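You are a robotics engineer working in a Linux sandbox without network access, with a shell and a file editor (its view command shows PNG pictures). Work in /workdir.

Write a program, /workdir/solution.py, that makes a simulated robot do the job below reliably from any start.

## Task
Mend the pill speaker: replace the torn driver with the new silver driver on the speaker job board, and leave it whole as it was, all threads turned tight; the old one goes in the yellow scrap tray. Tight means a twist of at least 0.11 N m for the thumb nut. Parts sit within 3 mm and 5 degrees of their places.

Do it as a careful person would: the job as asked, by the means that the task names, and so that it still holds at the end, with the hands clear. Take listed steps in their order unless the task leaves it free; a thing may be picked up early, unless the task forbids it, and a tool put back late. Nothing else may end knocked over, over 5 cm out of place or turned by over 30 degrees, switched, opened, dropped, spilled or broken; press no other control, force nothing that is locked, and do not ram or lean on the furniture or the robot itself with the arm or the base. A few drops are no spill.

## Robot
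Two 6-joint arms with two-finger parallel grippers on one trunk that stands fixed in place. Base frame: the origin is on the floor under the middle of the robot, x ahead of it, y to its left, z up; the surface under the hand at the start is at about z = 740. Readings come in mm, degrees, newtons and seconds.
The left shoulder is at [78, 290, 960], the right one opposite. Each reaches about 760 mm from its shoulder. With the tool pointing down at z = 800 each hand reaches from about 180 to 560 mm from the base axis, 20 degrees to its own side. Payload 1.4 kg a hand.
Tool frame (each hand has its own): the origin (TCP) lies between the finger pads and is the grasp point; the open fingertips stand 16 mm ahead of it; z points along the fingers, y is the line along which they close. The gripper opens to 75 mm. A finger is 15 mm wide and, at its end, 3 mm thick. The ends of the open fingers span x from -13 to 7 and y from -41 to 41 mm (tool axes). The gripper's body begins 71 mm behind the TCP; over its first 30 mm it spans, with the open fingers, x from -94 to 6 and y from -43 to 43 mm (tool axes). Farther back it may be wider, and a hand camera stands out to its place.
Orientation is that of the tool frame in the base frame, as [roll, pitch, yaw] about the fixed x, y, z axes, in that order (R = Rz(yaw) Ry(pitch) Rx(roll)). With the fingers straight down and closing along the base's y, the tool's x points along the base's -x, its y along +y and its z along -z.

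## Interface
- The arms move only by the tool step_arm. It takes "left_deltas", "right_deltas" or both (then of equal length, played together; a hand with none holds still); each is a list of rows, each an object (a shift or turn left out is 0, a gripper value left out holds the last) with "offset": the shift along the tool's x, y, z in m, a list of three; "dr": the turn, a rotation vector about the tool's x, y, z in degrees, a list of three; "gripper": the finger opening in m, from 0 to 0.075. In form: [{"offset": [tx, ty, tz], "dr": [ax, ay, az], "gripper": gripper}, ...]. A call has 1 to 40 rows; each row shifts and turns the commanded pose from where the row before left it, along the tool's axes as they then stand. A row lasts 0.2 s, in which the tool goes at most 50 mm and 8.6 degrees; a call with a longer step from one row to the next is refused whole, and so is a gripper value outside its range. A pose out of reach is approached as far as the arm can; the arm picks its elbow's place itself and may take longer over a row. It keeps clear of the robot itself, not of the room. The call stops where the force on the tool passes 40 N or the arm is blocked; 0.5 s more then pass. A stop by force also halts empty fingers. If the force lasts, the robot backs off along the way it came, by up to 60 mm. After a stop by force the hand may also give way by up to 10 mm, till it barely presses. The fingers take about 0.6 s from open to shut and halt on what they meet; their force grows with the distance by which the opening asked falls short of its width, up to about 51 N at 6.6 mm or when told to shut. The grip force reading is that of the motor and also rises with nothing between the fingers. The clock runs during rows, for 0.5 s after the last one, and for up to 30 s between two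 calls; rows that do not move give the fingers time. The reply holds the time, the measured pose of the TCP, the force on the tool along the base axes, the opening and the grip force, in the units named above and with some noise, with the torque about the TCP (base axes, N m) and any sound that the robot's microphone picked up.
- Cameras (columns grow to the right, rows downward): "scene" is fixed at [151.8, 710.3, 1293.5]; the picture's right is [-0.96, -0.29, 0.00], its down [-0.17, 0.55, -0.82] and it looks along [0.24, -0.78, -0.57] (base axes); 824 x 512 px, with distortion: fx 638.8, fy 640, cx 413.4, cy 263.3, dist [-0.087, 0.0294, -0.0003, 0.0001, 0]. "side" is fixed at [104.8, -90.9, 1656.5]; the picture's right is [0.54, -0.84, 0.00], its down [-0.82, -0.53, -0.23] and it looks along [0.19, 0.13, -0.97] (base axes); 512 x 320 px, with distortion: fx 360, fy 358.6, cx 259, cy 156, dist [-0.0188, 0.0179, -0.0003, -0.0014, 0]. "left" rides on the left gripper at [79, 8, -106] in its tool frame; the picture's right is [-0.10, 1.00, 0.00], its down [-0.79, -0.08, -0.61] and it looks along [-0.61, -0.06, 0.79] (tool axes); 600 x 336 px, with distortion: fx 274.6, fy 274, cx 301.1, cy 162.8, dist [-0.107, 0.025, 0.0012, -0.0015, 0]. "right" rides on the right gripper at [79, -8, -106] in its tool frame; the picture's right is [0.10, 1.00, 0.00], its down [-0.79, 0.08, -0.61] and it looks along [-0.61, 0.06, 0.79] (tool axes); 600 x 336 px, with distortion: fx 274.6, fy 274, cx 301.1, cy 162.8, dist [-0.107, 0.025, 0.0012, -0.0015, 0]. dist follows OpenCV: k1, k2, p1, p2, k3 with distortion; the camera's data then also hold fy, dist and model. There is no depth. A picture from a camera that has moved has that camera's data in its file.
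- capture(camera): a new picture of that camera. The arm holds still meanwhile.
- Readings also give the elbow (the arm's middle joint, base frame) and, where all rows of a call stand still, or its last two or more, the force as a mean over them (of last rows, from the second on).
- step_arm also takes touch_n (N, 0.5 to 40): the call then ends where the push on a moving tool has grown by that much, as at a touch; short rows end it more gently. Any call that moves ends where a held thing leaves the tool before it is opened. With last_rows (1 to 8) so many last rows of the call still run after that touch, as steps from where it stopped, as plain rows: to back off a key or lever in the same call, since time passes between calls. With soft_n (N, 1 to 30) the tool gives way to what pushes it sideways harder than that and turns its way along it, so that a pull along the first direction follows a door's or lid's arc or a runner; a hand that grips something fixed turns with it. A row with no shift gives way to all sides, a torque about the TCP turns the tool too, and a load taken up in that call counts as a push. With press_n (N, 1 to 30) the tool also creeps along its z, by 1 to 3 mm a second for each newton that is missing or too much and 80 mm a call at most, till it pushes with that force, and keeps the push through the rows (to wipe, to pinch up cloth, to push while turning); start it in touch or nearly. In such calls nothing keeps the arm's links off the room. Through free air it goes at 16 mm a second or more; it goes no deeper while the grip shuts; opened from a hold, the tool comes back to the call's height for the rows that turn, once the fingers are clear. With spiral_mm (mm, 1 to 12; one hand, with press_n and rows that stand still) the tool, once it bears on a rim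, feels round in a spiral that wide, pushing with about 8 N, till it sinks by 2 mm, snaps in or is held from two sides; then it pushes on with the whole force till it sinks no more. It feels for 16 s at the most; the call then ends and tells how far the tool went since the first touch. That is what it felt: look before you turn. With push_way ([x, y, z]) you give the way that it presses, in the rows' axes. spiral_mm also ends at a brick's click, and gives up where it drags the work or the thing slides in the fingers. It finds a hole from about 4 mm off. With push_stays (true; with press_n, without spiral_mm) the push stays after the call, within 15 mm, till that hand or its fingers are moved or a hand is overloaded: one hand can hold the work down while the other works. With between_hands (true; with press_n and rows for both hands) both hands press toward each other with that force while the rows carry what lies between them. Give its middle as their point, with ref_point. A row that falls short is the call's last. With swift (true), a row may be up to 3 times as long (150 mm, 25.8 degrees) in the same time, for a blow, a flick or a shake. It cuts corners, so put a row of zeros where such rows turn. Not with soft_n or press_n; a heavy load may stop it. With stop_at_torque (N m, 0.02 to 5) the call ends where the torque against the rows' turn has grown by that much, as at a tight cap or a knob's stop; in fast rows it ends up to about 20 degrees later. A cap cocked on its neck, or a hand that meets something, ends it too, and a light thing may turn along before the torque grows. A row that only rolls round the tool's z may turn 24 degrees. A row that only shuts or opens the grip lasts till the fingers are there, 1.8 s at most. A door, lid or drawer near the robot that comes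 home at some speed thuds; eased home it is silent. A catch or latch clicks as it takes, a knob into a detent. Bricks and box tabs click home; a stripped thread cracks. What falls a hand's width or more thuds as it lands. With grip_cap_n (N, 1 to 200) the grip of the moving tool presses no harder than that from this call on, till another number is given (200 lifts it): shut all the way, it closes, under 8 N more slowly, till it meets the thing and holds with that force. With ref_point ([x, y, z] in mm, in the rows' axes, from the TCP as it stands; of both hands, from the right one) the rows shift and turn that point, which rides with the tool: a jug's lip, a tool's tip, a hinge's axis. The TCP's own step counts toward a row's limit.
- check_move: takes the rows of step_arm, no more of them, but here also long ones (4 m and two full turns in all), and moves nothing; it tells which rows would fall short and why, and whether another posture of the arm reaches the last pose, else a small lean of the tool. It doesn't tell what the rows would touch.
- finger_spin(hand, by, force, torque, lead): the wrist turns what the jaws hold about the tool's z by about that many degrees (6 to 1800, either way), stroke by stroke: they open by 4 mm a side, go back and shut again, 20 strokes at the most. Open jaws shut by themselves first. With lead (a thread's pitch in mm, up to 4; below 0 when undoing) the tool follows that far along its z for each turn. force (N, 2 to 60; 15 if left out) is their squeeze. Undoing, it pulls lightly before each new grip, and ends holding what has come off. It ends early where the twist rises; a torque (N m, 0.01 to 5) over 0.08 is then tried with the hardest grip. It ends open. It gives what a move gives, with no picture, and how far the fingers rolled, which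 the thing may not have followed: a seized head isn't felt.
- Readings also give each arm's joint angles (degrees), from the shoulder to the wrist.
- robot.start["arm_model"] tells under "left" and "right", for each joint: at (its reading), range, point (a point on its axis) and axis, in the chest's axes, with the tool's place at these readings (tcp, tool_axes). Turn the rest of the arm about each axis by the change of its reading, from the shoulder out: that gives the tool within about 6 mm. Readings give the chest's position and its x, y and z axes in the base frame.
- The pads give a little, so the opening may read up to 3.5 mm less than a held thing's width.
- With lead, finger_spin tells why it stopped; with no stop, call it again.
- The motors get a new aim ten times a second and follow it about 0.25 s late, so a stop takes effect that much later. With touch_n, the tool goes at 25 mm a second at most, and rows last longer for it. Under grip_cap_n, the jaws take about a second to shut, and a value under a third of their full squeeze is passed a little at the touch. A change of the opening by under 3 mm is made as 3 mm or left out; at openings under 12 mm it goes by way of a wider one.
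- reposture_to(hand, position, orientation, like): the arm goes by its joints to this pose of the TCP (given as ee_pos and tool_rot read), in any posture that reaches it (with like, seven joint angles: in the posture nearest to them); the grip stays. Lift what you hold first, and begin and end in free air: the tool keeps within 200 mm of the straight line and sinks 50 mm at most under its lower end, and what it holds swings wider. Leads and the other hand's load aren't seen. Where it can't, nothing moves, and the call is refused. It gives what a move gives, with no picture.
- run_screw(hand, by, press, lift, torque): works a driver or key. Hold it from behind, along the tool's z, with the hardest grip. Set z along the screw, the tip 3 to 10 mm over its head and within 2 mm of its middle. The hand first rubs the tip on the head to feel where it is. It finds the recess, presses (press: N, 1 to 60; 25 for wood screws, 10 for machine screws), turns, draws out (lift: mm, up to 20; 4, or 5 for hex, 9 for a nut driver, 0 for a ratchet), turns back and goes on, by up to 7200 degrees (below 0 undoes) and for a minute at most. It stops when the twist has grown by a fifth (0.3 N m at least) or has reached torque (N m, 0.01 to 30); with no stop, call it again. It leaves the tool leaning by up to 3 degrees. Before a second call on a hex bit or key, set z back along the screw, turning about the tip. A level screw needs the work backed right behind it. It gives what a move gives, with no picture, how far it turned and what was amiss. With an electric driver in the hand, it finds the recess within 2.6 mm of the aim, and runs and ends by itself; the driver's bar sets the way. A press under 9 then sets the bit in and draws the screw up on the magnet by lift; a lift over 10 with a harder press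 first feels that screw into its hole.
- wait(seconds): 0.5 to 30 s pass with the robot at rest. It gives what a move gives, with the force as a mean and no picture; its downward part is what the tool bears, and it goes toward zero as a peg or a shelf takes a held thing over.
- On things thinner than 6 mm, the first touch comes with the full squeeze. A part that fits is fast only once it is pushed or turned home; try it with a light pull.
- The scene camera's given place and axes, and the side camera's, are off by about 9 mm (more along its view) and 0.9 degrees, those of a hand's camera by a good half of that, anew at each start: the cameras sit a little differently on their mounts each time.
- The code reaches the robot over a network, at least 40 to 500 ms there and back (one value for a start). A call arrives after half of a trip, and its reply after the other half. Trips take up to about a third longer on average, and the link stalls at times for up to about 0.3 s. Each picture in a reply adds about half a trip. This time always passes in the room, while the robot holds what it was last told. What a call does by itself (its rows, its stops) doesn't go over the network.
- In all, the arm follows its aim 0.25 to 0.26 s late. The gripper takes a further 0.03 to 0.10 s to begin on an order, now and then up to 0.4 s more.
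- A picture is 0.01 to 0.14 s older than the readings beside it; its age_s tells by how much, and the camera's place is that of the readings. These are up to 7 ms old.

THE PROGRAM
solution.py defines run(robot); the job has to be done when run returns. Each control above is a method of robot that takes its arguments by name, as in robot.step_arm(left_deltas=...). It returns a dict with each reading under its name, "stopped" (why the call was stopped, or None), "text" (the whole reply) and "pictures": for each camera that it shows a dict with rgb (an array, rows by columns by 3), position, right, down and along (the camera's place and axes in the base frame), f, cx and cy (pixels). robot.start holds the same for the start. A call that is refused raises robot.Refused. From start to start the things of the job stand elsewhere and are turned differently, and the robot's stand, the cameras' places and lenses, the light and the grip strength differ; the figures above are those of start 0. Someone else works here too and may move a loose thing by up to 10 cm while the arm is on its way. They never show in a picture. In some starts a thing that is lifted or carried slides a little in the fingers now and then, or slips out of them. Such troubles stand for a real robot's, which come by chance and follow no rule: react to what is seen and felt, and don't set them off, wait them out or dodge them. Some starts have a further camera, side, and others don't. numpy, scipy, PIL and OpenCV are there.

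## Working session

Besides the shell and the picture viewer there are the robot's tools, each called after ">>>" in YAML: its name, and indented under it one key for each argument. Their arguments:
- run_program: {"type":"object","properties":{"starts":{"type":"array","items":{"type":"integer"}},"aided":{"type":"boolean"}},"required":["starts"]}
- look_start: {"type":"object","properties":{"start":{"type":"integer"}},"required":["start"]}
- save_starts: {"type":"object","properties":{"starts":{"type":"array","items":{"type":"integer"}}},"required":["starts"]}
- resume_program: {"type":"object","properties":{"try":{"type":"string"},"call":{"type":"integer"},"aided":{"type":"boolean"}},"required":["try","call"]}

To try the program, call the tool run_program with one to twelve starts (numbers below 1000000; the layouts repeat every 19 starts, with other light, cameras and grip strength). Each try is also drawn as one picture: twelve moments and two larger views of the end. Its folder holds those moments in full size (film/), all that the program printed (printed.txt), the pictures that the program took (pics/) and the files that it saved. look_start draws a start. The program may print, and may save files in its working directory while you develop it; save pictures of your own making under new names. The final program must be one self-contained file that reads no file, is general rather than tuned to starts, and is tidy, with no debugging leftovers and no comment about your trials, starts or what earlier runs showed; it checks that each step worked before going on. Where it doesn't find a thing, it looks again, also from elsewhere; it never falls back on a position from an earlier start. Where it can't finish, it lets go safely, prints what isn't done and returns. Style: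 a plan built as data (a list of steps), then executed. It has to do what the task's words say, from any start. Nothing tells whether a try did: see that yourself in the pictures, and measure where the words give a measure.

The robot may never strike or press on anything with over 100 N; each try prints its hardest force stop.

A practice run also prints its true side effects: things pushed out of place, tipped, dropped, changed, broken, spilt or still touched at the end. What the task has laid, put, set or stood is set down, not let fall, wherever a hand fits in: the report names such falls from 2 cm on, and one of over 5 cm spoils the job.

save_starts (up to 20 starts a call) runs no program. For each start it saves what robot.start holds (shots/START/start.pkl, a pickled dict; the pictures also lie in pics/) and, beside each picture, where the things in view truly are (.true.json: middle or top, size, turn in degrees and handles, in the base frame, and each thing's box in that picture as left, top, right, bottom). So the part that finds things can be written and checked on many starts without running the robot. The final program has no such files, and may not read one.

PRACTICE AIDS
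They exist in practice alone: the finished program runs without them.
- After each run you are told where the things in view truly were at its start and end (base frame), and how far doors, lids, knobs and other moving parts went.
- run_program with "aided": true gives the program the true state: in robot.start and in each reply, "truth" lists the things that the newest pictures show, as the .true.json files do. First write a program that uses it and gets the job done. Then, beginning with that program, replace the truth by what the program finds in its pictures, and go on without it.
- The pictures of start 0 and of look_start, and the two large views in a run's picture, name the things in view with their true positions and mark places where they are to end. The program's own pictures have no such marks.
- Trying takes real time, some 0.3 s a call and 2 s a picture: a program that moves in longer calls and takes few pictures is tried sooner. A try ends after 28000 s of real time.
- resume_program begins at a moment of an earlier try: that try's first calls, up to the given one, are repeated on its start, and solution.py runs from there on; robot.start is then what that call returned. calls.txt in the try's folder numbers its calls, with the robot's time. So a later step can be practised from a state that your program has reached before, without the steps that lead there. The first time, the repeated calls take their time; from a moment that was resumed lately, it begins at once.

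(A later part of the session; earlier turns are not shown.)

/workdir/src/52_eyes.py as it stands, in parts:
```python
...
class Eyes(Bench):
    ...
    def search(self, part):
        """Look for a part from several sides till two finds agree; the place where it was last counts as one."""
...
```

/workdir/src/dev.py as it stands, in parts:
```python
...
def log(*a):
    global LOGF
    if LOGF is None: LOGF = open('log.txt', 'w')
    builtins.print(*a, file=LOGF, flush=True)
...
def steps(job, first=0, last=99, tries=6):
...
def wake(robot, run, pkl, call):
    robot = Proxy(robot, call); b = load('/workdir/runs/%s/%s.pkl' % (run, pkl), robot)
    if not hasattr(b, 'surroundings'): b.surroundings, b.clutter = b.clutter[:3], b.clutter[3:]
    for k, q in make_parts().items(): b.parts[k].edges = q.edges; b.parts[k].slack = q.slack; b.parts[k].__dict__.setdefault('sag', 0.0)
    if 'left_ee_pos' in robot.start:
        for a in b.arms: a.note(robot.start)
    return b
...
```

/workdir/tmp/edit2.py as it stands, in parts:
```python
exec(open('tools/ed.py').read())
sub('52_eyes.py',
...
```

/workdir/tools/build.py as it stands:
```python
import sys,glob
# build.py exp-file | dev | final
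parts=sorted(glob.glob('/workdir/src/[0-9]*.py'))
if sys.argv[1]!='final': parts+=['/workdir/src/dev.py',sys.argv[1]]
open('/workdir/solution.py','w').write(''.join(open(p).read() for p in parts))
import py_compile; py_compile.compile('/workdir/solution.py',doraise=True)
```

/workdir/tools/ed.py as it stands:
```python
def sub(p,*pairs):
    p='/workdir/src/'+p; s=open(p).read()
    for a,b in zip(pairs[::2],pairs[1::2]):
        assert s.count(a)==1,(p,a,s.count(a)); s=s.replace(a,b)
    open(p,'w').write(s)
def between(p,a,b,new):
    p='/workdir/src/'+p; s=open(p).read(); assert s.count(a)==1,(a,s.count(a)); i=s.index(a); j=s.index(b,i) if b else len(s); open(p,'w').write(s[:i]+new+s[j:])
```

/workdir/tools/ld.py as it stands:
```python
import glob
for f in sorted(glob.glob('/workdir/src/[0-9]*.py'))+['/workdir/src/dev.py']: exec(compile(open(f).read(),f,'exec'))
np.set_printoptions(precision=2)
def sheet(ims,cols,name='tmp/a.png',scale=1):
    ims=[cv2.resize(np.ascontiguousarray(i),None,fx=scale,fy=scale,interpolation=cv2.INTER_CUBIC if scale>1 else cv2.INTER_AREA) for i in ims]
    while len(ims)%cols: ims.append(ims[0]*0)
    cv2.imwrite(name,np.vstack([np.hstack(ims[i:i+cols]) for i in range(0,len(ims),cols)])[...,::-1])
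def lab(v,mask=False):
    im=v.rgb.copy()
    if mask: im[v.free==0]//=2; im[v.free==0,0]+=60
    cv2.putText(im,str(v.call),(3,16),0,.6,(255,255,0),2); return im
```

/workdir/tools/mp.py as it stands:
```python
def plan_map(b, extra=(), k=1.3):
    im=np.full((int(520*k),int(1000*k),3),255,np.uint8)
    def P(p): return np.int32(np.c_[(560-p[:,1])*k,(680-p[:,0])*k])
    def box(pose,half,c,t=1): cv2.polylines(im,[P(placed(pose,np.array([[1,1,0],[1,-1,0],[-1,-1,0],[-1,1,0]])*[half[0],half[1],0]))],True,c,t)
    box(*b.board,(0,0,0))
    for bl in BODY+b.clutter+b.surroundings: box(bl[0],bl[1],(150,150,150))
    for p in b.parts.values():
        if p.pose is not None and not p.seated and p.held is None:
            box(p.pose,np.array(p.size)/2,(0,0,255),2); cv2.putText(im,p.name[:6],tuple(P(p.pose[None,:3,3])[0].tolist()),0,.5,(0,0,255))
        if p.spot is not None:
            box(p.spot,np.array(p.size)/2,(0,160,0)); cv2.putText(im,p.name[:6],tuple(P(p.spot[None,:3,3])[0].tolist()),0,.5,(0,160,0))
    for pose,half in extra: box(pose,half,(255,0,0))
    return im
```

```bash
cd /workdir
python - <<'EOF'
exec(open('tools/ed.py').read())
sub('dev.py',"b.parts[k].edges = q.edges;","b.parts[k].edges = q.edges; b.parts[k].slack = q.slack;")
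EOF
for s in 19 23 35 20 29 36; do echo $s $(grep "==== s\(08\|12\|14\|15\|17\)" runs/067_start$s/log.txt | awk '{print $2,$4}'); done
cat > exp/e35.py <<'EOF'
def run(robot):
    import re
    best = None
    for s, k, last in (('19', 15, 16), ('23', 14, 16), ('35', 14, 15), ('20', 12, 16), ('29', 17, 19), ('36', 8, 19)):
        m = re.search(r'==== s%02d call (\d+) t (\d+)' % k, open('/workdir/runs/067_start%s/log.txt' % s).read())
        d = abs(float(m[2]) - robot.start['time'])
        if best is None or d < best[0]: best = d, s, k, last, int(m[1])
    _, s, k, last, call = best
    steps(wake(robot, '067_start' + s, 's%02d' % k, call), k, last)
EOF
python tools/build.py exp/e35.py
```

```text
19 s08 297 s12 356 s14 409 s15 469 s17 630
23 s08 288 s12 363 s14 421 s15 495 s17 646
35 s08 283 s12 386 s14 440
20 s08 290 s12 386 s14 443
29 s08 298 s12 462 s14 564 s15 638 s17 732
36 s08 312
```

```bash
cd /workdir && cat exp/e35.py && wc -l src/*.py
```

```text
def run(robot):
    import re
    best = None
    for s, k, last in (('19', 15, 16), ('23', 14, 16), ('35', 14, 15), ('20', 12, 16), ('29', 17, 19), ('36', 8, 19)):
        m = re.search(r'==== s%02d call (\d+) t (\d+)' % k, open('/workdir/runs/067_start%s/log.txt' % s).read())
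        d = abs(float(m[2]) - robot.start['time'])
        if best is None or d < best[0]: best = d, s, k, last, int(m[1])
    _, s, k, last, call = best
    steps(wake(robot, '067_start' + s, 's%02d' % k, call), k, last)
   130 src/10_geom.py
   195 src/20_view.py
   127 src/25_fit.py
    40 src/27_map.py
   259 src/30_arm.py
   104 src/40_parts.py
   139 src/50_bench.py
   335 src/52_eyes.py
   190 src/55_plan.py
   413 src/60_skills.py
   159 src/70_job.py
   177 src/dev.py
  2268 total
```

>>> resume_program:
  try: "067_start19"
  call: 469
  aided: true

```text
start 19: the program ran to its end; ended at 1351 s after 59 calls; force stops 0; side effects: none; picture: runs/069_start19/film.png
truly, at the start (base frame, mm): pill speaker housing middle [405.0, 91.0, 776.0], turned -109.0 degrees; silver driver middle [323.0, 259.0, 762.0], turned -83.0 degrees; pill speaker grille middle [405.0, 91.0, 790.0], turned -109.0 degrees; yellow scrap tray top [291.0, -118.0, 753.0], turned 148.0 degrees; scrap tray middle [291.0, -118.0, 759.0], turned -32.0 degrees; parts rest middle [220.0, 44.0, 756.0], turned -89.0 degrees; speaker job board middle [315.0, 46.0, 744.0], turned -89.0 degrees; speaker leaflet middle [612.0, 61.0, 873.0], turned -90.0 degrees; solder reel middle [181.0, -340.0, 754.0], turned -85.0 degrees; blue cloth middle [597.0, 384.0, 762.0], its own corners [[616.0, 322.0, 741.0], [536.0, 291.0, 758.0], [568.0, 447.0, 741.0], [738.0, 339.0, 760.0]], 19% lying open
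truly, at the end (base frame, mm): pill speaker housing middle [356.0, 78.0, 776.0], turned -106.0 degrees; silver driver middle [370.0, 124.0, 775.0], turned -15.0 degrees; silver driver middle [342.0, 32.0, 775.0], turned -106.0 degrees; driver gasket middle [356.0, 78.0, 787.0], turned -106.0 degrees; clamp plate middle [357.0, 78.0, 796.0], turned -106.0 degrees; thumb nut middle [381.0, 167.0, 799.0], turned 123.0 degrees; thumb nut middle [330.0, -12.0, 799.0], turned 33.0 degrees; pill speaker grille middle [438.0, -2.0, 768.0], turned -90.0 degrees; torn driver middle [297.0, -115.0, 766.0], turned -152.0 degrees; yellow scrap tray top [291.0, -118.0, 753.0], turned 148.0 degrees; speaker job board middle [315.0, 46.0, 744.0], turned -89.0 degrees; parts rest middle [220.0, 44.0, 756.0], turned -89.0 degrees; solder reel middle [181.0, -340.0, 754.0], turned -85.0 degrees; solder reel middle [181.0, -426.0, 754.0], turned -94.0 degrees; scrap tray middle [291.0, -118.0, 759.0], turned -32.0 degrees; flux tin middle [181.0, -510.0, 755.0], turned -90.0 degrees
DONE call 528 t 1350.4
```

```bash
cd /workdir && cat src/60_skills.py
```

```text
# ---------------------------------------------------------------- handling

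SWEEP = np.cumsum([0, 8, 16] + [22] * 8 + [16, 10, 5, 2.0])
SWEEP = SWEEP / SWEEP[-1]
HALF_STROKE, PITCH, THREAD = 108, 0.8, 5.0
TIGHT = 0.2     # N m


class Hands(Planner):
    """Taking, setting down and fitting parts."""

    def pick(self, part, way):
        """Look at a part, grip it and lift it free."""
        arm, housed, (across, opening) = way.arm, self.housed(part), way.jaws or (part.across, part.opening)
        for _ in range(3):
            before = self.where(part)
            self.travel(arm, raised(before @ way.grasp, part.hover), grip=opening)
            self.see(arm.look(), self.speaker if part.seated else part)
            if norm(gap(before, self.where(part))[:2]) < 6:
                break
        pose = self.where(part)
        goal, on_board = pose @ way.grasp, part.tips <= 0 and not housed
        drop = part.hover - 14 if part.size[2] > 30 else 18
        arm.approach(raised(goal, drop), 1.5, drop)
        if not (part.seated or self.sees(arm.look(), part) and norm(gap(pose, part.pose)[:2]) < 6):
            raise Trouble(f"the {part.name} isn't between the fingers")
        arm.onward(arm.pose[2, 3] - goal[2, 3] + 6 * on_board, 5)
        if norm(gap(goal, arm.pose)[:3]) > 3.5:
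            arm.move(raised(goal, -4 * on_board), speed=3, free=False)
        if arm.pose[2, 3] - goal[2, 3] > 5:
            self.barred.append((arm.side, goal))
            raise Trouble(f"the fingers meet something beside the {part.name}")
        self.close_on(arm, part, across)
        part.held = inv(arm.pose) @ pose
        part.held[1, 3] -= placed(part.held, [0, 0, part.tips + 8])[1]
        if part.round and on_board and tilt_of(-goal) < 5:
            part.held[2, 3] = 16
        arm.part, part.seated, part.sag = part, False, 0.0
        self.see_held(arm, fresh=True)
        arm.load[2] = part.weight
        arm.rise(part.entry + 12 if housed else 8 if part is self.speaker else 16, speed=4, free=False)

    @staticmethod
    def close_on(arm, part, across):
        arm.grip(0, part.force)
        if not -3.5 < arm.width - across < 2:
            raise Trouble(f"the fingers missed the {part.name}")

    def let_go(self, arm, part):
        """Ease the push, open and rise."""
        arm.load[:] = 0
        arm.part = part.held = None
        arm.send(arm.pushing(arm.joints, 0 * UP) + [{"gripper": min(75, arm.width + 11) / 1000}], rest=0)
        top = arm.pose[2, 3] + part.hover + 3
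        arm.rise(part.size[2] - part.tips + 12, rest=0)
        arm.rise(top - arm.pose[2, 3], speed=35, grip=part.opening)

    def settle(self, part):
        """The part needs no spot kept for it any more."""
        part.spot, self.pending = None, [other for other in self.pending if other is not part]

    def put(self, arm, spot, host=None):
        """Set the held part down at a pose, on the board or in a host."""
        part = arm.part
        self.travel(arm, raised(spot @ inv(part.held), 10 if part is self.speaker else 22 + part.sag))
        view, shown = self.see_held(arm)
        if host is not None:
            before = host.pose
            self.see(view, host)
            spot = levelled(host.pose @ inv(before) @ spot, spot[2, 3])
        goal = spot @ inv(part.held)
        if part.sag:    # in a light grip, it levels itself as it comes down
            arm.grip(0, 15)
        arm.move(raised(goal, 8), speed=6, free=shown and not part.sag)
        arm.load[2] = -1.5
        arm.move(raised(goal, -2), speed=3, free=False)
        if part is not self.speaker and arm.pose[2, 3] - goal[2, 3] > (8 if shown else 18):
            self.clutter.append((spot, np.array(part.size[:2]) / 2, self.where(part)[2, 3]))
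            raise Trouble(f"something lies under the {part.name}")
        part.pose = levelled(self.where(part), spot[2, 3])
        self.settle(part)
        self.let_go(arm, part)
        if not self.sees(arm.look(), part):
            self.visit(arm, part)

    def set_aside(self, arm):
        """Set the held part down where it can be taken up again."""
        part, grasp = arm.part, inv(arm.part.held)
        taker = {"held": Way(EASY, arm, raised(grasp, max(0, -placed(grasp, [0, 0, 16])[2])), None)}
        givers = part is not self.speaker and self.givers(part) or taker
        way = (self.resting_place(part, taker, givers) or self.resting_place(part, taker, givers, False)
               or self.resting_place(part, taker, taker, False))
        if way is None:
            raise Trouble(f"there is no room for the {part.name}")
        self.put(arm, way.pose)

    def fetch(self, part):
        """Take a part so that it can go where it belongs, changing hand or grasp on the board if need be."""
        for _ in range(3):
            takers, givers = self.takers(part) if tilt_of(self.where(part)) < 8 else {}, self.givers(part)
            way = self.direct(takers, givers)
            relay = self.resting_place(part, takers, givers) if way is None or way.ease < 6 else None
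            if way is not None and (relay is None or relay.ease < way.ease + 4):
                self.pick(part, way)
                return way
            relay = relay or self.last_resort(part, givers)
            if relay is None:
                break
            self.pick(part, relay)
            self.set_aside(relay.arm)
        raise Trouble(f"no hand can bring the {part.name} to its place")

    def carry_speaker(self, place):
        (way,), ease = self.carries(place[None])
        if ease[0] < -10:
            raise Trouble("no hand can move the speaker")
        self.pick(self.speaker, way)
        self.put(way.arm, place)

    @staticmethod
    def wiggle(arm, goal, radius):
        """Push the held part down lightly while it circles over a goal; returns whether it sank.

        The ends of a long part also swing to and fro."""
        angles = np.linspace(0, 4 * np.pi if arm.part.long else 2 * np.pi, 1 if not radius else 25 if arm.part.long else 13)
        swings = np.degrees(radius / STUD_X) * np.sin(1.5 * angles) * arm.part.long
        height = arm.pose[2, 3]
        circle = at(radius * np.cos(angles), radius * np.sin(angles), height - goal[2, 3]) @ goal @ at(yaw=swings)
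        arm.load[2] = arm.part.weight - 3
        arm.move(*circle, speed=3, free=False)
        return arm.pose[2, 3] < height - 1.5

    def aside(self, arm, hover, target):
        """A pose near one over a target from which the camera sees past the held part, and that is well in reach."""
        if abs(wrapped(heading_of(hover) - yaw_of(self.speaker.pose), 180)) < 45 and not arm.part.round:
            poses = hover @ at(-10, [62, -62], -10)
        else:
            pivot, ahead = pose_of(target, hover[:3, :3]), hover @ at(-16 - arm.part.size[1] / 2, 0, -10)
            poses = np.array([nudged(pivot, np.r_[0, 0, 0, -lean * hover[:3, 1]]) @ inv(pivot) @ ahead for lean in (0, 5, 10)])
        return poses[arm.solve(poses)[1].clip(None, 35).argmax()]

    def insert(self, arm, seat, entry):
        """Lower the held part onto a pose in the housing; it is free of the housing entry mm higher."""
        part, clear = arm.part, max(entry + 8, STUD_TOP + 12 - seat[2, 3])

        def goal():
            return self.speaker.pose @ seat @ inv(part.held)

        def height():
            return arm.pose[2, 3] - goal()[2, 3]

        for slack in part.slack + np.array([0, 0, 1, 2]):
            self.travel(arm, self.aside(arm, raised(goal(), clear), (self.speaker.pose @ seat)[:3, 3]))
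            view, shown = self.see_held(arm)
            if not shown or part.round and part.held[2, 3] > 19:
                raise Trouble(f"the {part.name} has moved in the fingers")
            self.see(view, self.speaker)
            arm.move(raised(goal(), clear + 5), speed=15)
            arm.approach(raised(goal(), entry + 4), 0.5, entry + 4)
            planned = goal()
            self.see_held(arm)
            if norm(gap(planned, goal())[:2]) > 2:
                arm.approach(raised(goal(), entry + 4), 0.5, entry + 4)
            arm.onward(height() + 3)
            while height() > slack and any(self.wiggle(arm, goal(), radius) for radius in (0, 1.2, 2.2, 3.2)):
                pass
            if height() < slack:
                return
            arm.load[2] = part.weight
            arm.move(raised(arm.pose, 15), speed=5, free=False)
        raise Trouble(f"the {part.name} doesn't go into its place")

    def fit(self, part):
        """Fetch a part, put it into its seat and see that it sits there."""
        way = self.fetch(part)
        arm, seat = way.arm, part.seat @ at(yaw=90 * round(yaw_of(inv(self.speaker.pose @ part.seat) @ way.pose) / 90))
        self.insert(arm, seat, part.entry)
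        goal = self.speaker.pose @ seat @ inv(part.held)
        if part.long and part is not self.grille:   # its holes have to come over the drivers' rims
            for radius in (0, 0.8, 1.4, 2, 1.2):
                self.wiggle(arm, goal, radius)
        arm.load[2] = part.weight - 5
        arm.move(goal, speed=3, free=False)
        part.pose = self.where(part)
        if part is self.grille:
            arm.part, part.held, part.seated = None, None, True
            self.press(arm)
            return self.let_go(arm, part)
        self.let_go(arm, part)
        found = self.match(arm.look(), part, self.speaker.pose @ seat, (3, 3, 2, 2, 2, 3))
        if found is not None:
            part.pose = found
        if found is None or not self.sits(part):
            raise Trouble(f"the {part.name} doesn't sit right")

    # -- the grille

    @staticmethod
    def press(arm):
        joints = arm.joints
        for force in (12, 22, 31, 15, 2):
            arm.send(arm.pushing(joints, -force * UP))

    def stance(self, holder, frame):
        """The poses of the holding and the pulling hand, and the share of outward pull, that keep the arms apart."""
        puller = holder.other
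        for hold, pull in STANCES:
            joints = {holder: holder.solve(frame @ hold)[0], puller: puller.solve(frame @ at(-3) @ pull)[0]}
            for share in (0.04, 0.16, 0.28):
                way = UP + (share - 0.03) * frame[:3, 0]
                if all(self.keep_clear(joints, {holder: 0 * UP, puller: force * way}) for force in (32, 23, 14, 2)):
                    return hold, pull, share
        return *STANCES[-1], 0.4

    def draw_apart(self, holder, outward):
        """Push down with one hand and draw up with the other, harder and harder, till the grille comes."""
        puller = holder.other
        joints, start = {arm: arm.joints for arm in self.arms}, puller.pose
        for pull in range(8, 33, 3):
            heard = self.push_both(joints, {holder: -min(pull + 8, 33) * UP - pull * outward, puller: pull * (UP + outward)})
            jump = puller.pose[2, 3] - start[2, 3]
            if "pop" in heard or jump > 5 + 0.3 * pull:
                eased = {**joints, puller: puller.joints if jump > 15 else puller.solve(raised(start, 15))[0]}
                if "snap" not in self.push_both(eased, {holder: -3 * UP, puller: 3 * UP}):
                    return holder.grip(75)
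        self.push_both(joints, {arm: 0 * UP for arm in self.arms})
        raise Trouble("the grille doesn't come off")

    def pull_grille(self):
        """One hand keeps the housing down while the other draws the grille off; returns that arm."""
        grille, (_, holder, _) = self.grille, self.pull()
        puller = holder.other
        self.visit(self.worker, self.speaker)
        frame = levelled(self.pull()[2], BOARD)
        self.park(self.worker)
        hold, pull, share = self.stance(holder, frame)
        for arm, over, pose in ((holder, HOLD_OUT @ hold, frame @ hold), (puller, PULL_OUT @ pull, frame @ pull)):
            self.cross(arm, frame @ over, grip=75)
            arm.approach(frame @ raised(over, -8), 2, 30)
            arm.move(pose, speed=10, free=False)
            if norm(gap(pose, arm.pose)[:3]) > 7:
                raise Trouble("the fingers meet something beside the speaker")
        for arm in (holder, puller):
            self.close_on(arm, grille, grille.across)
        before = puller.pose
        self.draw_apart(holder, share * frame[:3, 0])
        # The grille's far end is kept down by the other hand, so it turns in the fingers as far as these spring up.
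        jump = max(0, puller.pose[2, 3] - before[2, 3])
        holder.move(frame @ HOLD_OUT @ hold, speed=12, free=False)
        self.park(holder)
        if puller.unsure:
            puller.reset()
        puller.load[2] = grille.weight
        for height in (20 + jump, 50 + 1.4 * jump):
            puller.move(raised(before, height), speed=6, free=False)
            if puller.pose[2, 3] < before[2, 3] + height - 11:
                puller.move(before, speed=4, free=False)
                raise Trouble("the housing comes up with the grille")
        grille.held, grille.seated, grille.sag = inv(before) @ self.where(grille), False, 1.4 * jump + 1
        puller.part = grille
        return puller

    def press_home(self):
        """See how high the ends of the grille stand, and press on it till it is down."""
        arm, speaker = self.worker, self.speaker
        for _ in range(5):
            self.visit(arm, speaker)
            ends = placed(speaker.pose, [[100, 0, 0], [-100, 0, 0]])[:, 2] - BOARD
            if ends.max() < 2:
                return
            spot = placed(speaker.pose, [np.clip(15 * (ends[0] - ends[1]), -60, 60), 0, 76])
            goal = hand_at(*spot, arm.bearing(spot))
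            self.travel(arm, raised(goal, 25), grip=0)
            arm.move(raised(goal, -3), speed=5, free=False)
            self.press(arm)
            arm.move(raised(goal, 30), speed=8)
        raise Trouble("the grille doesn't go home")

    # -- nuts

    def nut_centre(self, nut):
        return placed(self.where(nut), [0, 0, 18 + np.clip(nut.rise, 0, THREAD)])

    def stroke(self, arm, nut, swing, grip, step=None, **options):
        """Set the grip, then turn the hand about a nut till it is so far off the arm's bearing, swiftly or by steps."""
        centre = self.nut_centre(nut)
        facing = arm.bearing(centre)
        first = wrapped(heading_of(arm.pose) - facing)
        shares = np.linspace(0, 1, int(abs(swing - first) / step) + 2) if step else SWEEP
        if grip < nut.across:
            nut.rise += PITCH * (swing - first) / 360
            end = np.r_[nut.home - nut.walk, self.nut_centre(nut)[2]]
        else:
            end = centre + nut.landing
        poses = hand_at(*(centre + np.outer(shares, end - centre)).T, facing + first + (swing - first) * shares)
        if arm.solve(poses)[1].min() < -12:
            self.place = None
            raise Trouble(f"the {nut.name} is out of reach")
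        rows, arm.unsure = [{"gripper": grip / 1000}] + arm.rows(arm.lead(poses)[1:], swift=not step), True
        return arm.send(rows, rest=0, **(options if step else {"swift": True}))

    def see_nut(self, arm, nut):
        """See a nut on its stud; the speaker is taken to have moved with it."""
        guess = raised(self.where(nut), np.clip(nut.rise, 0, THREAD))
        pose = self.match(arm.look(), nut, guess, (3, 3, 0.01, 0, 0, 0))
        if pose is None:
            raise Trouble(f"the {nut.name} isn't on its stud")
        self.speaker.pose = at(*(pose - guess)[:2, 3]) @ self.speaker.pose

    def over_nut(self, arm, nut, swing):
        """Put the open fingers round a nut on its stud."""
        facing = arm.bearing(self.nut_centre(nut))
        self.travel(arm, hand_at(*self.nut_centre(nut) + [0, 0, 45], facing), grip=36)
        self.see(arm.look(), self.speaker)
        arm.move(hand_at(*self.nut_centre(nut) + [0, 0, 27], facing + swing))
        try:
            self.see_nut(arm, nut)
        except Trouble:
            nut.pose = self.where(nut)
            nut.seated = not self.search(nut) or norm(gap(self.where(nut), nut.pose)[:2]) < 7
            raise
        goal = hand_at(*self.nut_centre(nut), facing + swing)
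        nut.begin(goal)
        arm.move(raised(goal, 12), goal, speed=8)

    def swing_back(self, arm, nut, swing):
        """Open, turn back and see the nut again; learn from it how to land on the nut and leave it in its place."""
        self.stroke(arm, nut, swing, 36)
        self.see_nut(arm, nut)
        centre = self.nut_centre(nut)
        nut.landing = np.clip(nut.landing - 0.6 * (arm.pose[:3, 3] - centre), -6, 6)
        nut.walk = np.clip(nut.walk + 0.4 * (centre[:2] - nut.home), -7, 7)

    def comes_off(self, arm, nut):
        """Lift the gripped nut, and see whether the plate stays behind."""
        here, speaker = arm.pose, self.speaker
        held = inv(here) @ at(*here[:2, 3], self.nut_centre(nut)[2] - 18)
        self.see(arm.look(), speaker)
        for lift in (26, 34):
            arm.move(raised(here, lift), speed=5, free=False)
            view = arm.look()
            view.hide(placed(view.tool @ held, nut.hull()), 4)
            pose = self.match(view, speaker, speaker.pose)
            if arm.width < nut.across - 2.3:
                raise Trouble(f"the {nut.name} has slipped out of the fingers")
            if arm.pose[2, 3] > here[2, 3] + 16:
                if pose is None or norm(gap(speaker.pose, pose)[:3]) > 5:
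                    break
                nut.held, nut.seated, arm.part = held, False, nut
                self.see_held(arm, fresh=True)
                return True
        arm.move(here, speed=4, free=False)
        return False

    def unscrew(self, nut):
        """Turn a nut off its stud; returns the arm that holds it."""
        arm = self.worker
        self.over_nut(arm, nut, -HALF_STROKE)
        if nut.rise > THREAD:   # if it is off its thread already, turning would jam it
            arm.grip(17)
            if self.comes_off(arm, nut):
                return arm
        for _ in range(18):
            self.stroke(arm, nut, HALF_STROKE, 17)
            if nut.rise > THREAD and self.comes_off(arm, nut):
                return arm
            self.swing_back(arm, nut, -HALF_STROKE)
        raise Trouble(f"the {nut.name} doesn't come off")

    def start_nut(self, nut):
        """Fetch a nut, set it on its stud and turn it onto the thread under a light push."""
        arm = self.fetch(nut).arm
        heading = arm.bearing((self.speaker.pose @ nut.seat)[:3, 3]) + HALF_STROKE - 8
        self.insert(arm, nut.seat @ at(z=3, yaw=heading - heading_of(self.speaker.pose @ inv(nut.held))), 7)
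        arm.load[2], arm.part = -2, None
        nut.held, nut.seated, nut.rise = None, True, THREAD
        nut.begin(self.where(nut))
        self.stroke(arm, nut, -HALF_STROKE, 17, 7)
        arm.load[2] = 0

    def screw(self, nut):
        """Turn a nut down its stud till it is tight."""
        arm, idle = self.worker, [0.1]
        if nut.seated:
            self.over_nut(arm, nut, HALF_STROKE)
        else:
            self.start_nut(nut)
            self.swing_back(arm, nut, HALF_STROKE)
        for _ in range(20):
            if nut.rise > 0.95:
                self.stroke(arm, nut, -HALF_STROKE, 17)
                idle.append(arm.twist)
            else:
                arm.grip(0, 40)
                if self.stroke(arm, nut, 32 - HALF_STROKE, 0, 5, stop_at_torque=0.1) and self.tighten(arm, np.median(idle)):
                    self.let_go(arm, nut)
                    return self.search(self.speaker)
            self.swing_back(arm, nut, HALF_STROKE)
        raise Trouble(f"the {nut.name} doesn't get tight")

    @staticmethod
    def tighten(arm, idle):
        """Bear down, so that the housing stays, and turn on in small steps; returns whether the twist came."""
        arm.load[2], twists = -10, []
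        while len(twists) < 8 and max(twists, default=0) <= TIGHT:
            start = arm.pose
            arm.send(arm.rows(arm.lead([start @ at(yaw=turn) for turn in (0, 2, 4)])[1:]))
            twists.append(arm.twist - idle)
        arm.load[2] = 0
        arm.send(arm.pushing(arm.joints, 0 * UP), rest=0)
        return max(twists) > TIGHT
```

```bash
cd /workdir && ls runs | tail -5 && cat runs/069_start19/log.txt | head -40
```

```text
067_start33
067_start35
067_start36
068_start30
069_start19
==== s15 call 469 t 1185 cpu 1
# screw the first thumb nut tight
  reallot c469 t1185
    -> 20 cpu 0.0
  screw c469 t1185 first nut
  start_nut c469 t1185 first nut
  pick c469 t1185 first nut left ease 20
      c472 l first nut  [439.6 213.7 748.6] -0.0 d [ 0.6 -0.1 -0.2  0.  -0.   0. ] ag 0.97
      c476 l first nut  [439.4 213.7 748.6] -0.0 d [-0.2 -0.  -0.1  0.  -0.   0. ] ag 1.00
      c479 l first nut (held)  [439.6 214.  748.1] -0.0 d [ 0.1  0.1 -0.   0.   0.   0. ] ag 0.92
  insert c480 t1207 left [92.8  0.  48. ] 1
      c482 l first nut (held)  [379.4 187.1 819.2] 76.4 d [ 0.1  0.1 -0.5 -0.   0.   0. ] ag 0.92
      c482 l speaker  [356.4  75.3 749.4] 75.4 d [ 3.   3.1  0.4  0.  -0.  -0.2] ag 0.80
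      c486 l first nut (held)  [379.8 165.5 807.9] 76.0 d [ 0.1  0.  -0.3 -0.   0.   0. ] ag 0.96
      c490 l first nut  [378.3 162.3 799. ] 75.4 d [-1.4 -2.8 -0.   0.   0.   0. ] ag 0.89
      c493 l first nut  [377.7 162.4 798.5] 75.4 d [-0.7  0.2 -0.   0.   0.   0. ] ag 0.89
      c496 l first nut  [377.9 162.3 798.1] 75.4 d [ 0.2 -0.1  0.   0.   0.   0. ] ag 0.91
      c499 l first nut  [377.5 162.7 797.6] 75.4 d [-0.4  0.3 -0.   0.   0.   0. ] ag 0.87
      c502 l first nut  [381.5 162.6 797.1] 75.4 d [ 4.1 -0.1  0.   0.   0.   0. ] ag 0.82
      c505 l first nut  [383.2 163.9 796.6] 75.4 d [1.7 1.3 0.  0.  0.  0. ] ag 0.87
      c508 l first nut  [382.8 164.2 796.1] 75.4 d [-0.4  0.3 -0.   0.   0.   0. ] ag 0.91
      c511 l first nut  [381.9 164.3 795.7] 75.4 d [-0.9  0.1 -0.   0.   0.   0. ] ag 0.93
      c514 l first nut  [381.  164.7 795.2] 75.4 d [-0.9  0.5 -0.   0.   0.   0. ] ag 0.93
      c518 l first nut  [381.  164.9 794.8] 75.4 d [-0.1  0.2 -0.   0.   0.   0. ] ag 0.89
   ! 520 step_arm stopped in row 18 (left hand): the torque grew by the amount asked; the commanded pose is now the measured one ['stopped in row 18 (left hand): the torque grew by the amount asked; the commanded pose is now the measured one']
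  search c525 t1346 speaker
    -> True cpu 0.8 [354.4  77.7 749.7] 74
    T: housing [356.0, 78.0, 776.0] -106.0 0; silv [370.0, 124.0, 775.0] -15.0 0; silv [342.0, 32.0, 775.0] -106.0 0; gasket [356.0, 78.0, 787.0] -106.0 0; plate [357.0, 78.0, 796.0] -106.0 0; nut [381.0, 167.0, 799.0] 123.0 0; nut [330.0, -12.0, 799.0] 33.0 0; grille [438.0, -2.0, 768.0] -90.0 0; torn [297.0, -115.0, 766.0] -152.0 0
==== end call 528 t 1350 cpu 3
```

>>> resume_program:
  try: "067_start23"
  call: 421
  aided: true

```text
start 23: the program ran to its end; ended at 1206 s after 131 calls; force stops 0; side effects: none; picture: runs/070_start23/film.png
truly, at the start (base frame, mm): pill speaker housing middle [508.0, 34.0, 776.0], turned -96.0 degrees; silver driver middle [382.0, 114.0, 762.0], turned 41.0 degrees; pill speaker grille middle [508.0, 34.0, 790.0], turned -96.0 degrees; yellow scrap tray top [411.0, -195.0, 753.0], turned -60.0 degrees; parts rest middle [310.0, -5.0, 756.0], turned -91.0 degrees; speaker job board middle [405.0, -7.0, 744.0], turned -91.0 degrees; scrap tray middle [411.0, -195.0, 759.0], turned 120.0 degrees; solder reel middle [281.0, -390.0, 754.0], turned -85.0 degrees
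truly, at the end (base frame, mm): pill speaker housing middle [295.0, 156.0, 776.0], turned -95.0 degrees; silver driver middle [299.0, 204.0, 775.0], turned -95.0 degrees; silver driver middle [291.0, 108.0, 775.0], turned -96.0 degrees; driver gasket middle [295.0, 155.0, 787.0], turned -95.0 degrees; clamp plate middle [296.0, 155.0, 796.0], turned -95.0 degrees; thumb nut middle [304.0, 249.0, 799.0], turned -167.0 degrees; thumb nut middle [287.0, 63.0, 799.0], turned 67.0 degrees; pill speaker grille middle [526.0, 141.0, 768.0], turned -90.0 degrees; torn driver middle [407.0, -195.0, 766.0], turned -59.0 degrees; yellow scrap tray top [411.0, -195.0, 753.0], turned -60.0 degrees; solder reel middle [281.0, -390.0, 754.0], turned -85.0 degrees; parts rest middle [310.0, -5.0, 756.0], turned -91.0 degrees; solder reel middle [281.0, -476.0, 754.0], turned -94.0 degrees; scrap tray middle [411.0, -195.0, 759.0], turned 120.0 degrees; speaker job board middle [405.0, -7.0, 744.0], turned -91.0 degrees; flux tin middle [281.0, -560.0, 755.0], turned -90.0 degrees
DONE call 552 t 1206.2
```

```bash
cd /workdir && cut -c1-220 runs/070_start23/log.txt | grep -v "l .* nut  \[" | head -50; cat tools/mv.py
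```

```text
==== s14 call 421 t 896 cpu 1
# screw the second thumb nut tight
  reallot c421 t896
    -> 20 cpu 0.0
  screw c421 t896 second nut
  start_nut c421 t896 second nut
  pick c421 t896 second nut left ease 13
      c428 l second nut (held)  [269.3 -78.  748.4] -151.0 d [ 0.4 -0.6 -0.   0.   0.  -0. ] ag 0.88
  insert c429 t908 left [-92.8   0.   48. ] -126
      c431 l second nut (held)  [308.3  86.5 823.1] -35.5 d [ 0.1  0.  -0.2 -0.   0.   0. ] ag 0.88
      c431 l speaker  [292.8 156.5 749.2] 90.1 d [-0.  -0.1  0.2 -0.1 -0.  -0.6] ag 0.58
      c435 l second nut (held)  [293.2  64.1 808.4] -35.7 d [ 0.1 -0.1 -0.2  0.   0.   0. ] ag 0.92
   ! 469 step_arm stopped in row 7 (left hand): the torque grew by the amount asked; the commanded pose is now the measured one ['stopped in row 7 (left hand): the torque grew by the amount asked; the commanded pose is n
   ! 482 step_arm stopped in row 6 (left hand): the torque grew by the amount asked; the commanded pose is now the measured one ['stopped in row 6 (left hand): the torque grew by the amount asked; the commanded pose is n
  search c488 t1052 speaker
    -> True cpu 0.7 [287.1 154.3 749.9] 88
    T: housing [291.0, 153.0, 776.0] -92.0 0; silv [292.0, 201.0, 775.0] -92.0 0; silv [290.0, 105.0, 775.0] -92.0 0; gasket [291.0, 153.0, 787.0] -92.0 0; plate [292.0, 153.0, 796.0] -92.0 0; nut [443.0, 280.0, 754.0] 4
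==== s15 call 491 t 1057 cpu 3
# screw the first thumb nut tight
  reallot c491 t1057
    -> 20 cpu 0.0
  screw c491 t1057 first nut
  start_nut c491 t1057 first nut
  pick c491 t1057 first nut left ease 20
      c499 l first nut (held)  [439.2 280.  746.9] -61.2 d [ 0.7 -1.3 -0.   0.   0.  -0. ] ag 0.92
  insert c500 t1072 left [92.8  0.  48. ] -1
      c502 l first nut (held)  [290.  274.7 825.8] 87.1 d [ 0.   0.1 -0.1 -0.  -0.   0. ] ag 0.92
      c502 l speaker  [289.9 157.2 749. ] 89.1 d [ 2.8  2.9  0.  -0.   0.   1.2] ag 0.79
      c508 l first nut (held)  [290.9 250.6 808.6] 88.3 d [-0.   0.  -0.4 -0.  -0.  -0. ] ag 0.80
   ! 542 step_arm stopped in row 14 (left hand): the torque grew by the amount asked; the commanded pose is now the measured one ['stopped in row 14 (left hand): the torque grew by the amount asked; the commanded pose is
  search c549 t1202 speaker
    -> True cpu 0.6 [290.7 157.1 750. ] 84
    T: housing [295.0, 156.0, 776.0] -95.0 0; silv [299.0, 204.0, 775.0] -95.0 0; silv [291.0, 108.0, 775.0] -96.0 0; gasket [295.0, 155.0, 787.0] -95.0 0; plate [296.0, 155.0, 796.0] -95.0 0; nut [304.0, 249.0, 799.0] -
==== end call 552 t 1206 cpu 5
# mv.py run first last
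import sys
exec(open('tools/ld.py').read())
np.set_printoptions(precision=1)
for m in load('runs/%s/moves.pkl'%sys.argv[1]):
    if int(sys.argv[2])<=m['call']<=int(sys.argv[3]):
        print(m['call'],'t%.0f'%m['t'],m['arm'][0],'n%d'%m['n'],m['pose'][:3,3],'h%.0f tilt%.0f'%(heading_of(m['pose']),tilt_of(-m['pose'])),'q',m['q'].round(),'lag',m['aim']-m['q'],'F',np.round(m['F']),'Mz',m['M'][2],'w',m['w'],m['who'].split('/',1)[-1][-32:],m['stop'] or '')
```

>>> resume_program:
  try: "067_start35"
  call: 440
  aided: true

```text
start 35: the program ran to its end; ended at 1112 s after 78 calls; force stops 0; side effects: none; picture: runs/071_start35/film.png
truly, at the start (base frame, mm): pill speaker housing middle [273.0, 263.0, 776.0], turned -83.0 degrees; silver driver middle [367.0, 139.0, 762.0], turned -5.0 degrees; pill speaker grille middle [273.0, 263.0, 790.0], turned -83.0 degrees; yellow scrap tray top [412.0, -80.0, 753.0], turned 53.0 degrees; parts rest middle [246.0, 87.0, 756.0], turned -89.0 degrees; speaker job board middle [341.0, 88.0, 744.0], turned -89.0 degrees; scrap tray middle [412.0, -80.0, 759.0], turned -127.0 degrees; solder reel middle [231.0, -290.0, 754.0], turned -85.0 degrees; speaker leaflet middle [653.0, 75.0, 873.0], turned -90.0 degrees; blue cloth middle [647.0, 434.0, 762.0], its own corners [[666.0, 372.0, 741.0], [586.0, 341.0, 758.0], [618.0, 497.0, 741.0], [788.0, 389.0, 760.0]], 19% lying open
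truly, at the end (base frame, mm): pill speaker housing middle [447.0, 137.0, 776.0], turned -90.0 degrees; silver driver middle [447.0, 185.0, 775.0], turned -90.0 degrees; silver driver middle [448.0, 89.0, 775.0], turned -90.0 degrees; driver gasket middle [448.0, 138.0, 787.0], turned -90.0 degrees; clamp plate middle [448.0, 138.0, 796.0], turned -90.0 degrees; thumb nut middle [478.0, 380.0, 754.0], turned -58.0 degrees; thumb nut middle [448.0, 44.0, 799.0], turned -53.0 degrees; pill speaker grille middle [287.0, -78.0, 768.0], turned -119.0 degrees; torn driver middle [405.0, -86.0, 766.0], turned -128.0 degrees; yellow scrap tray top [412.0, -80.0, 753.0], turned 53.0 degrees; speaker job board middle [342.0, 88.0, 744.0], turned -89.0 degrees; solder reel middle [231.0, -290.0, 754.0], turned -85.0 degrees; solder reel middle [231.0, -376.0, 754.0], turned -94.0 degrees; parts rest middle [247.0, 87.0, 756.0], turned -89.0 degrees; flux tin middle [231.0, -460.0, 755.0], turned -90.0 degrees; speaker leaflet middle [653.0, 75.0, 873.0], turned -90.0 degrees
DONE call 518 t 1112.2
```

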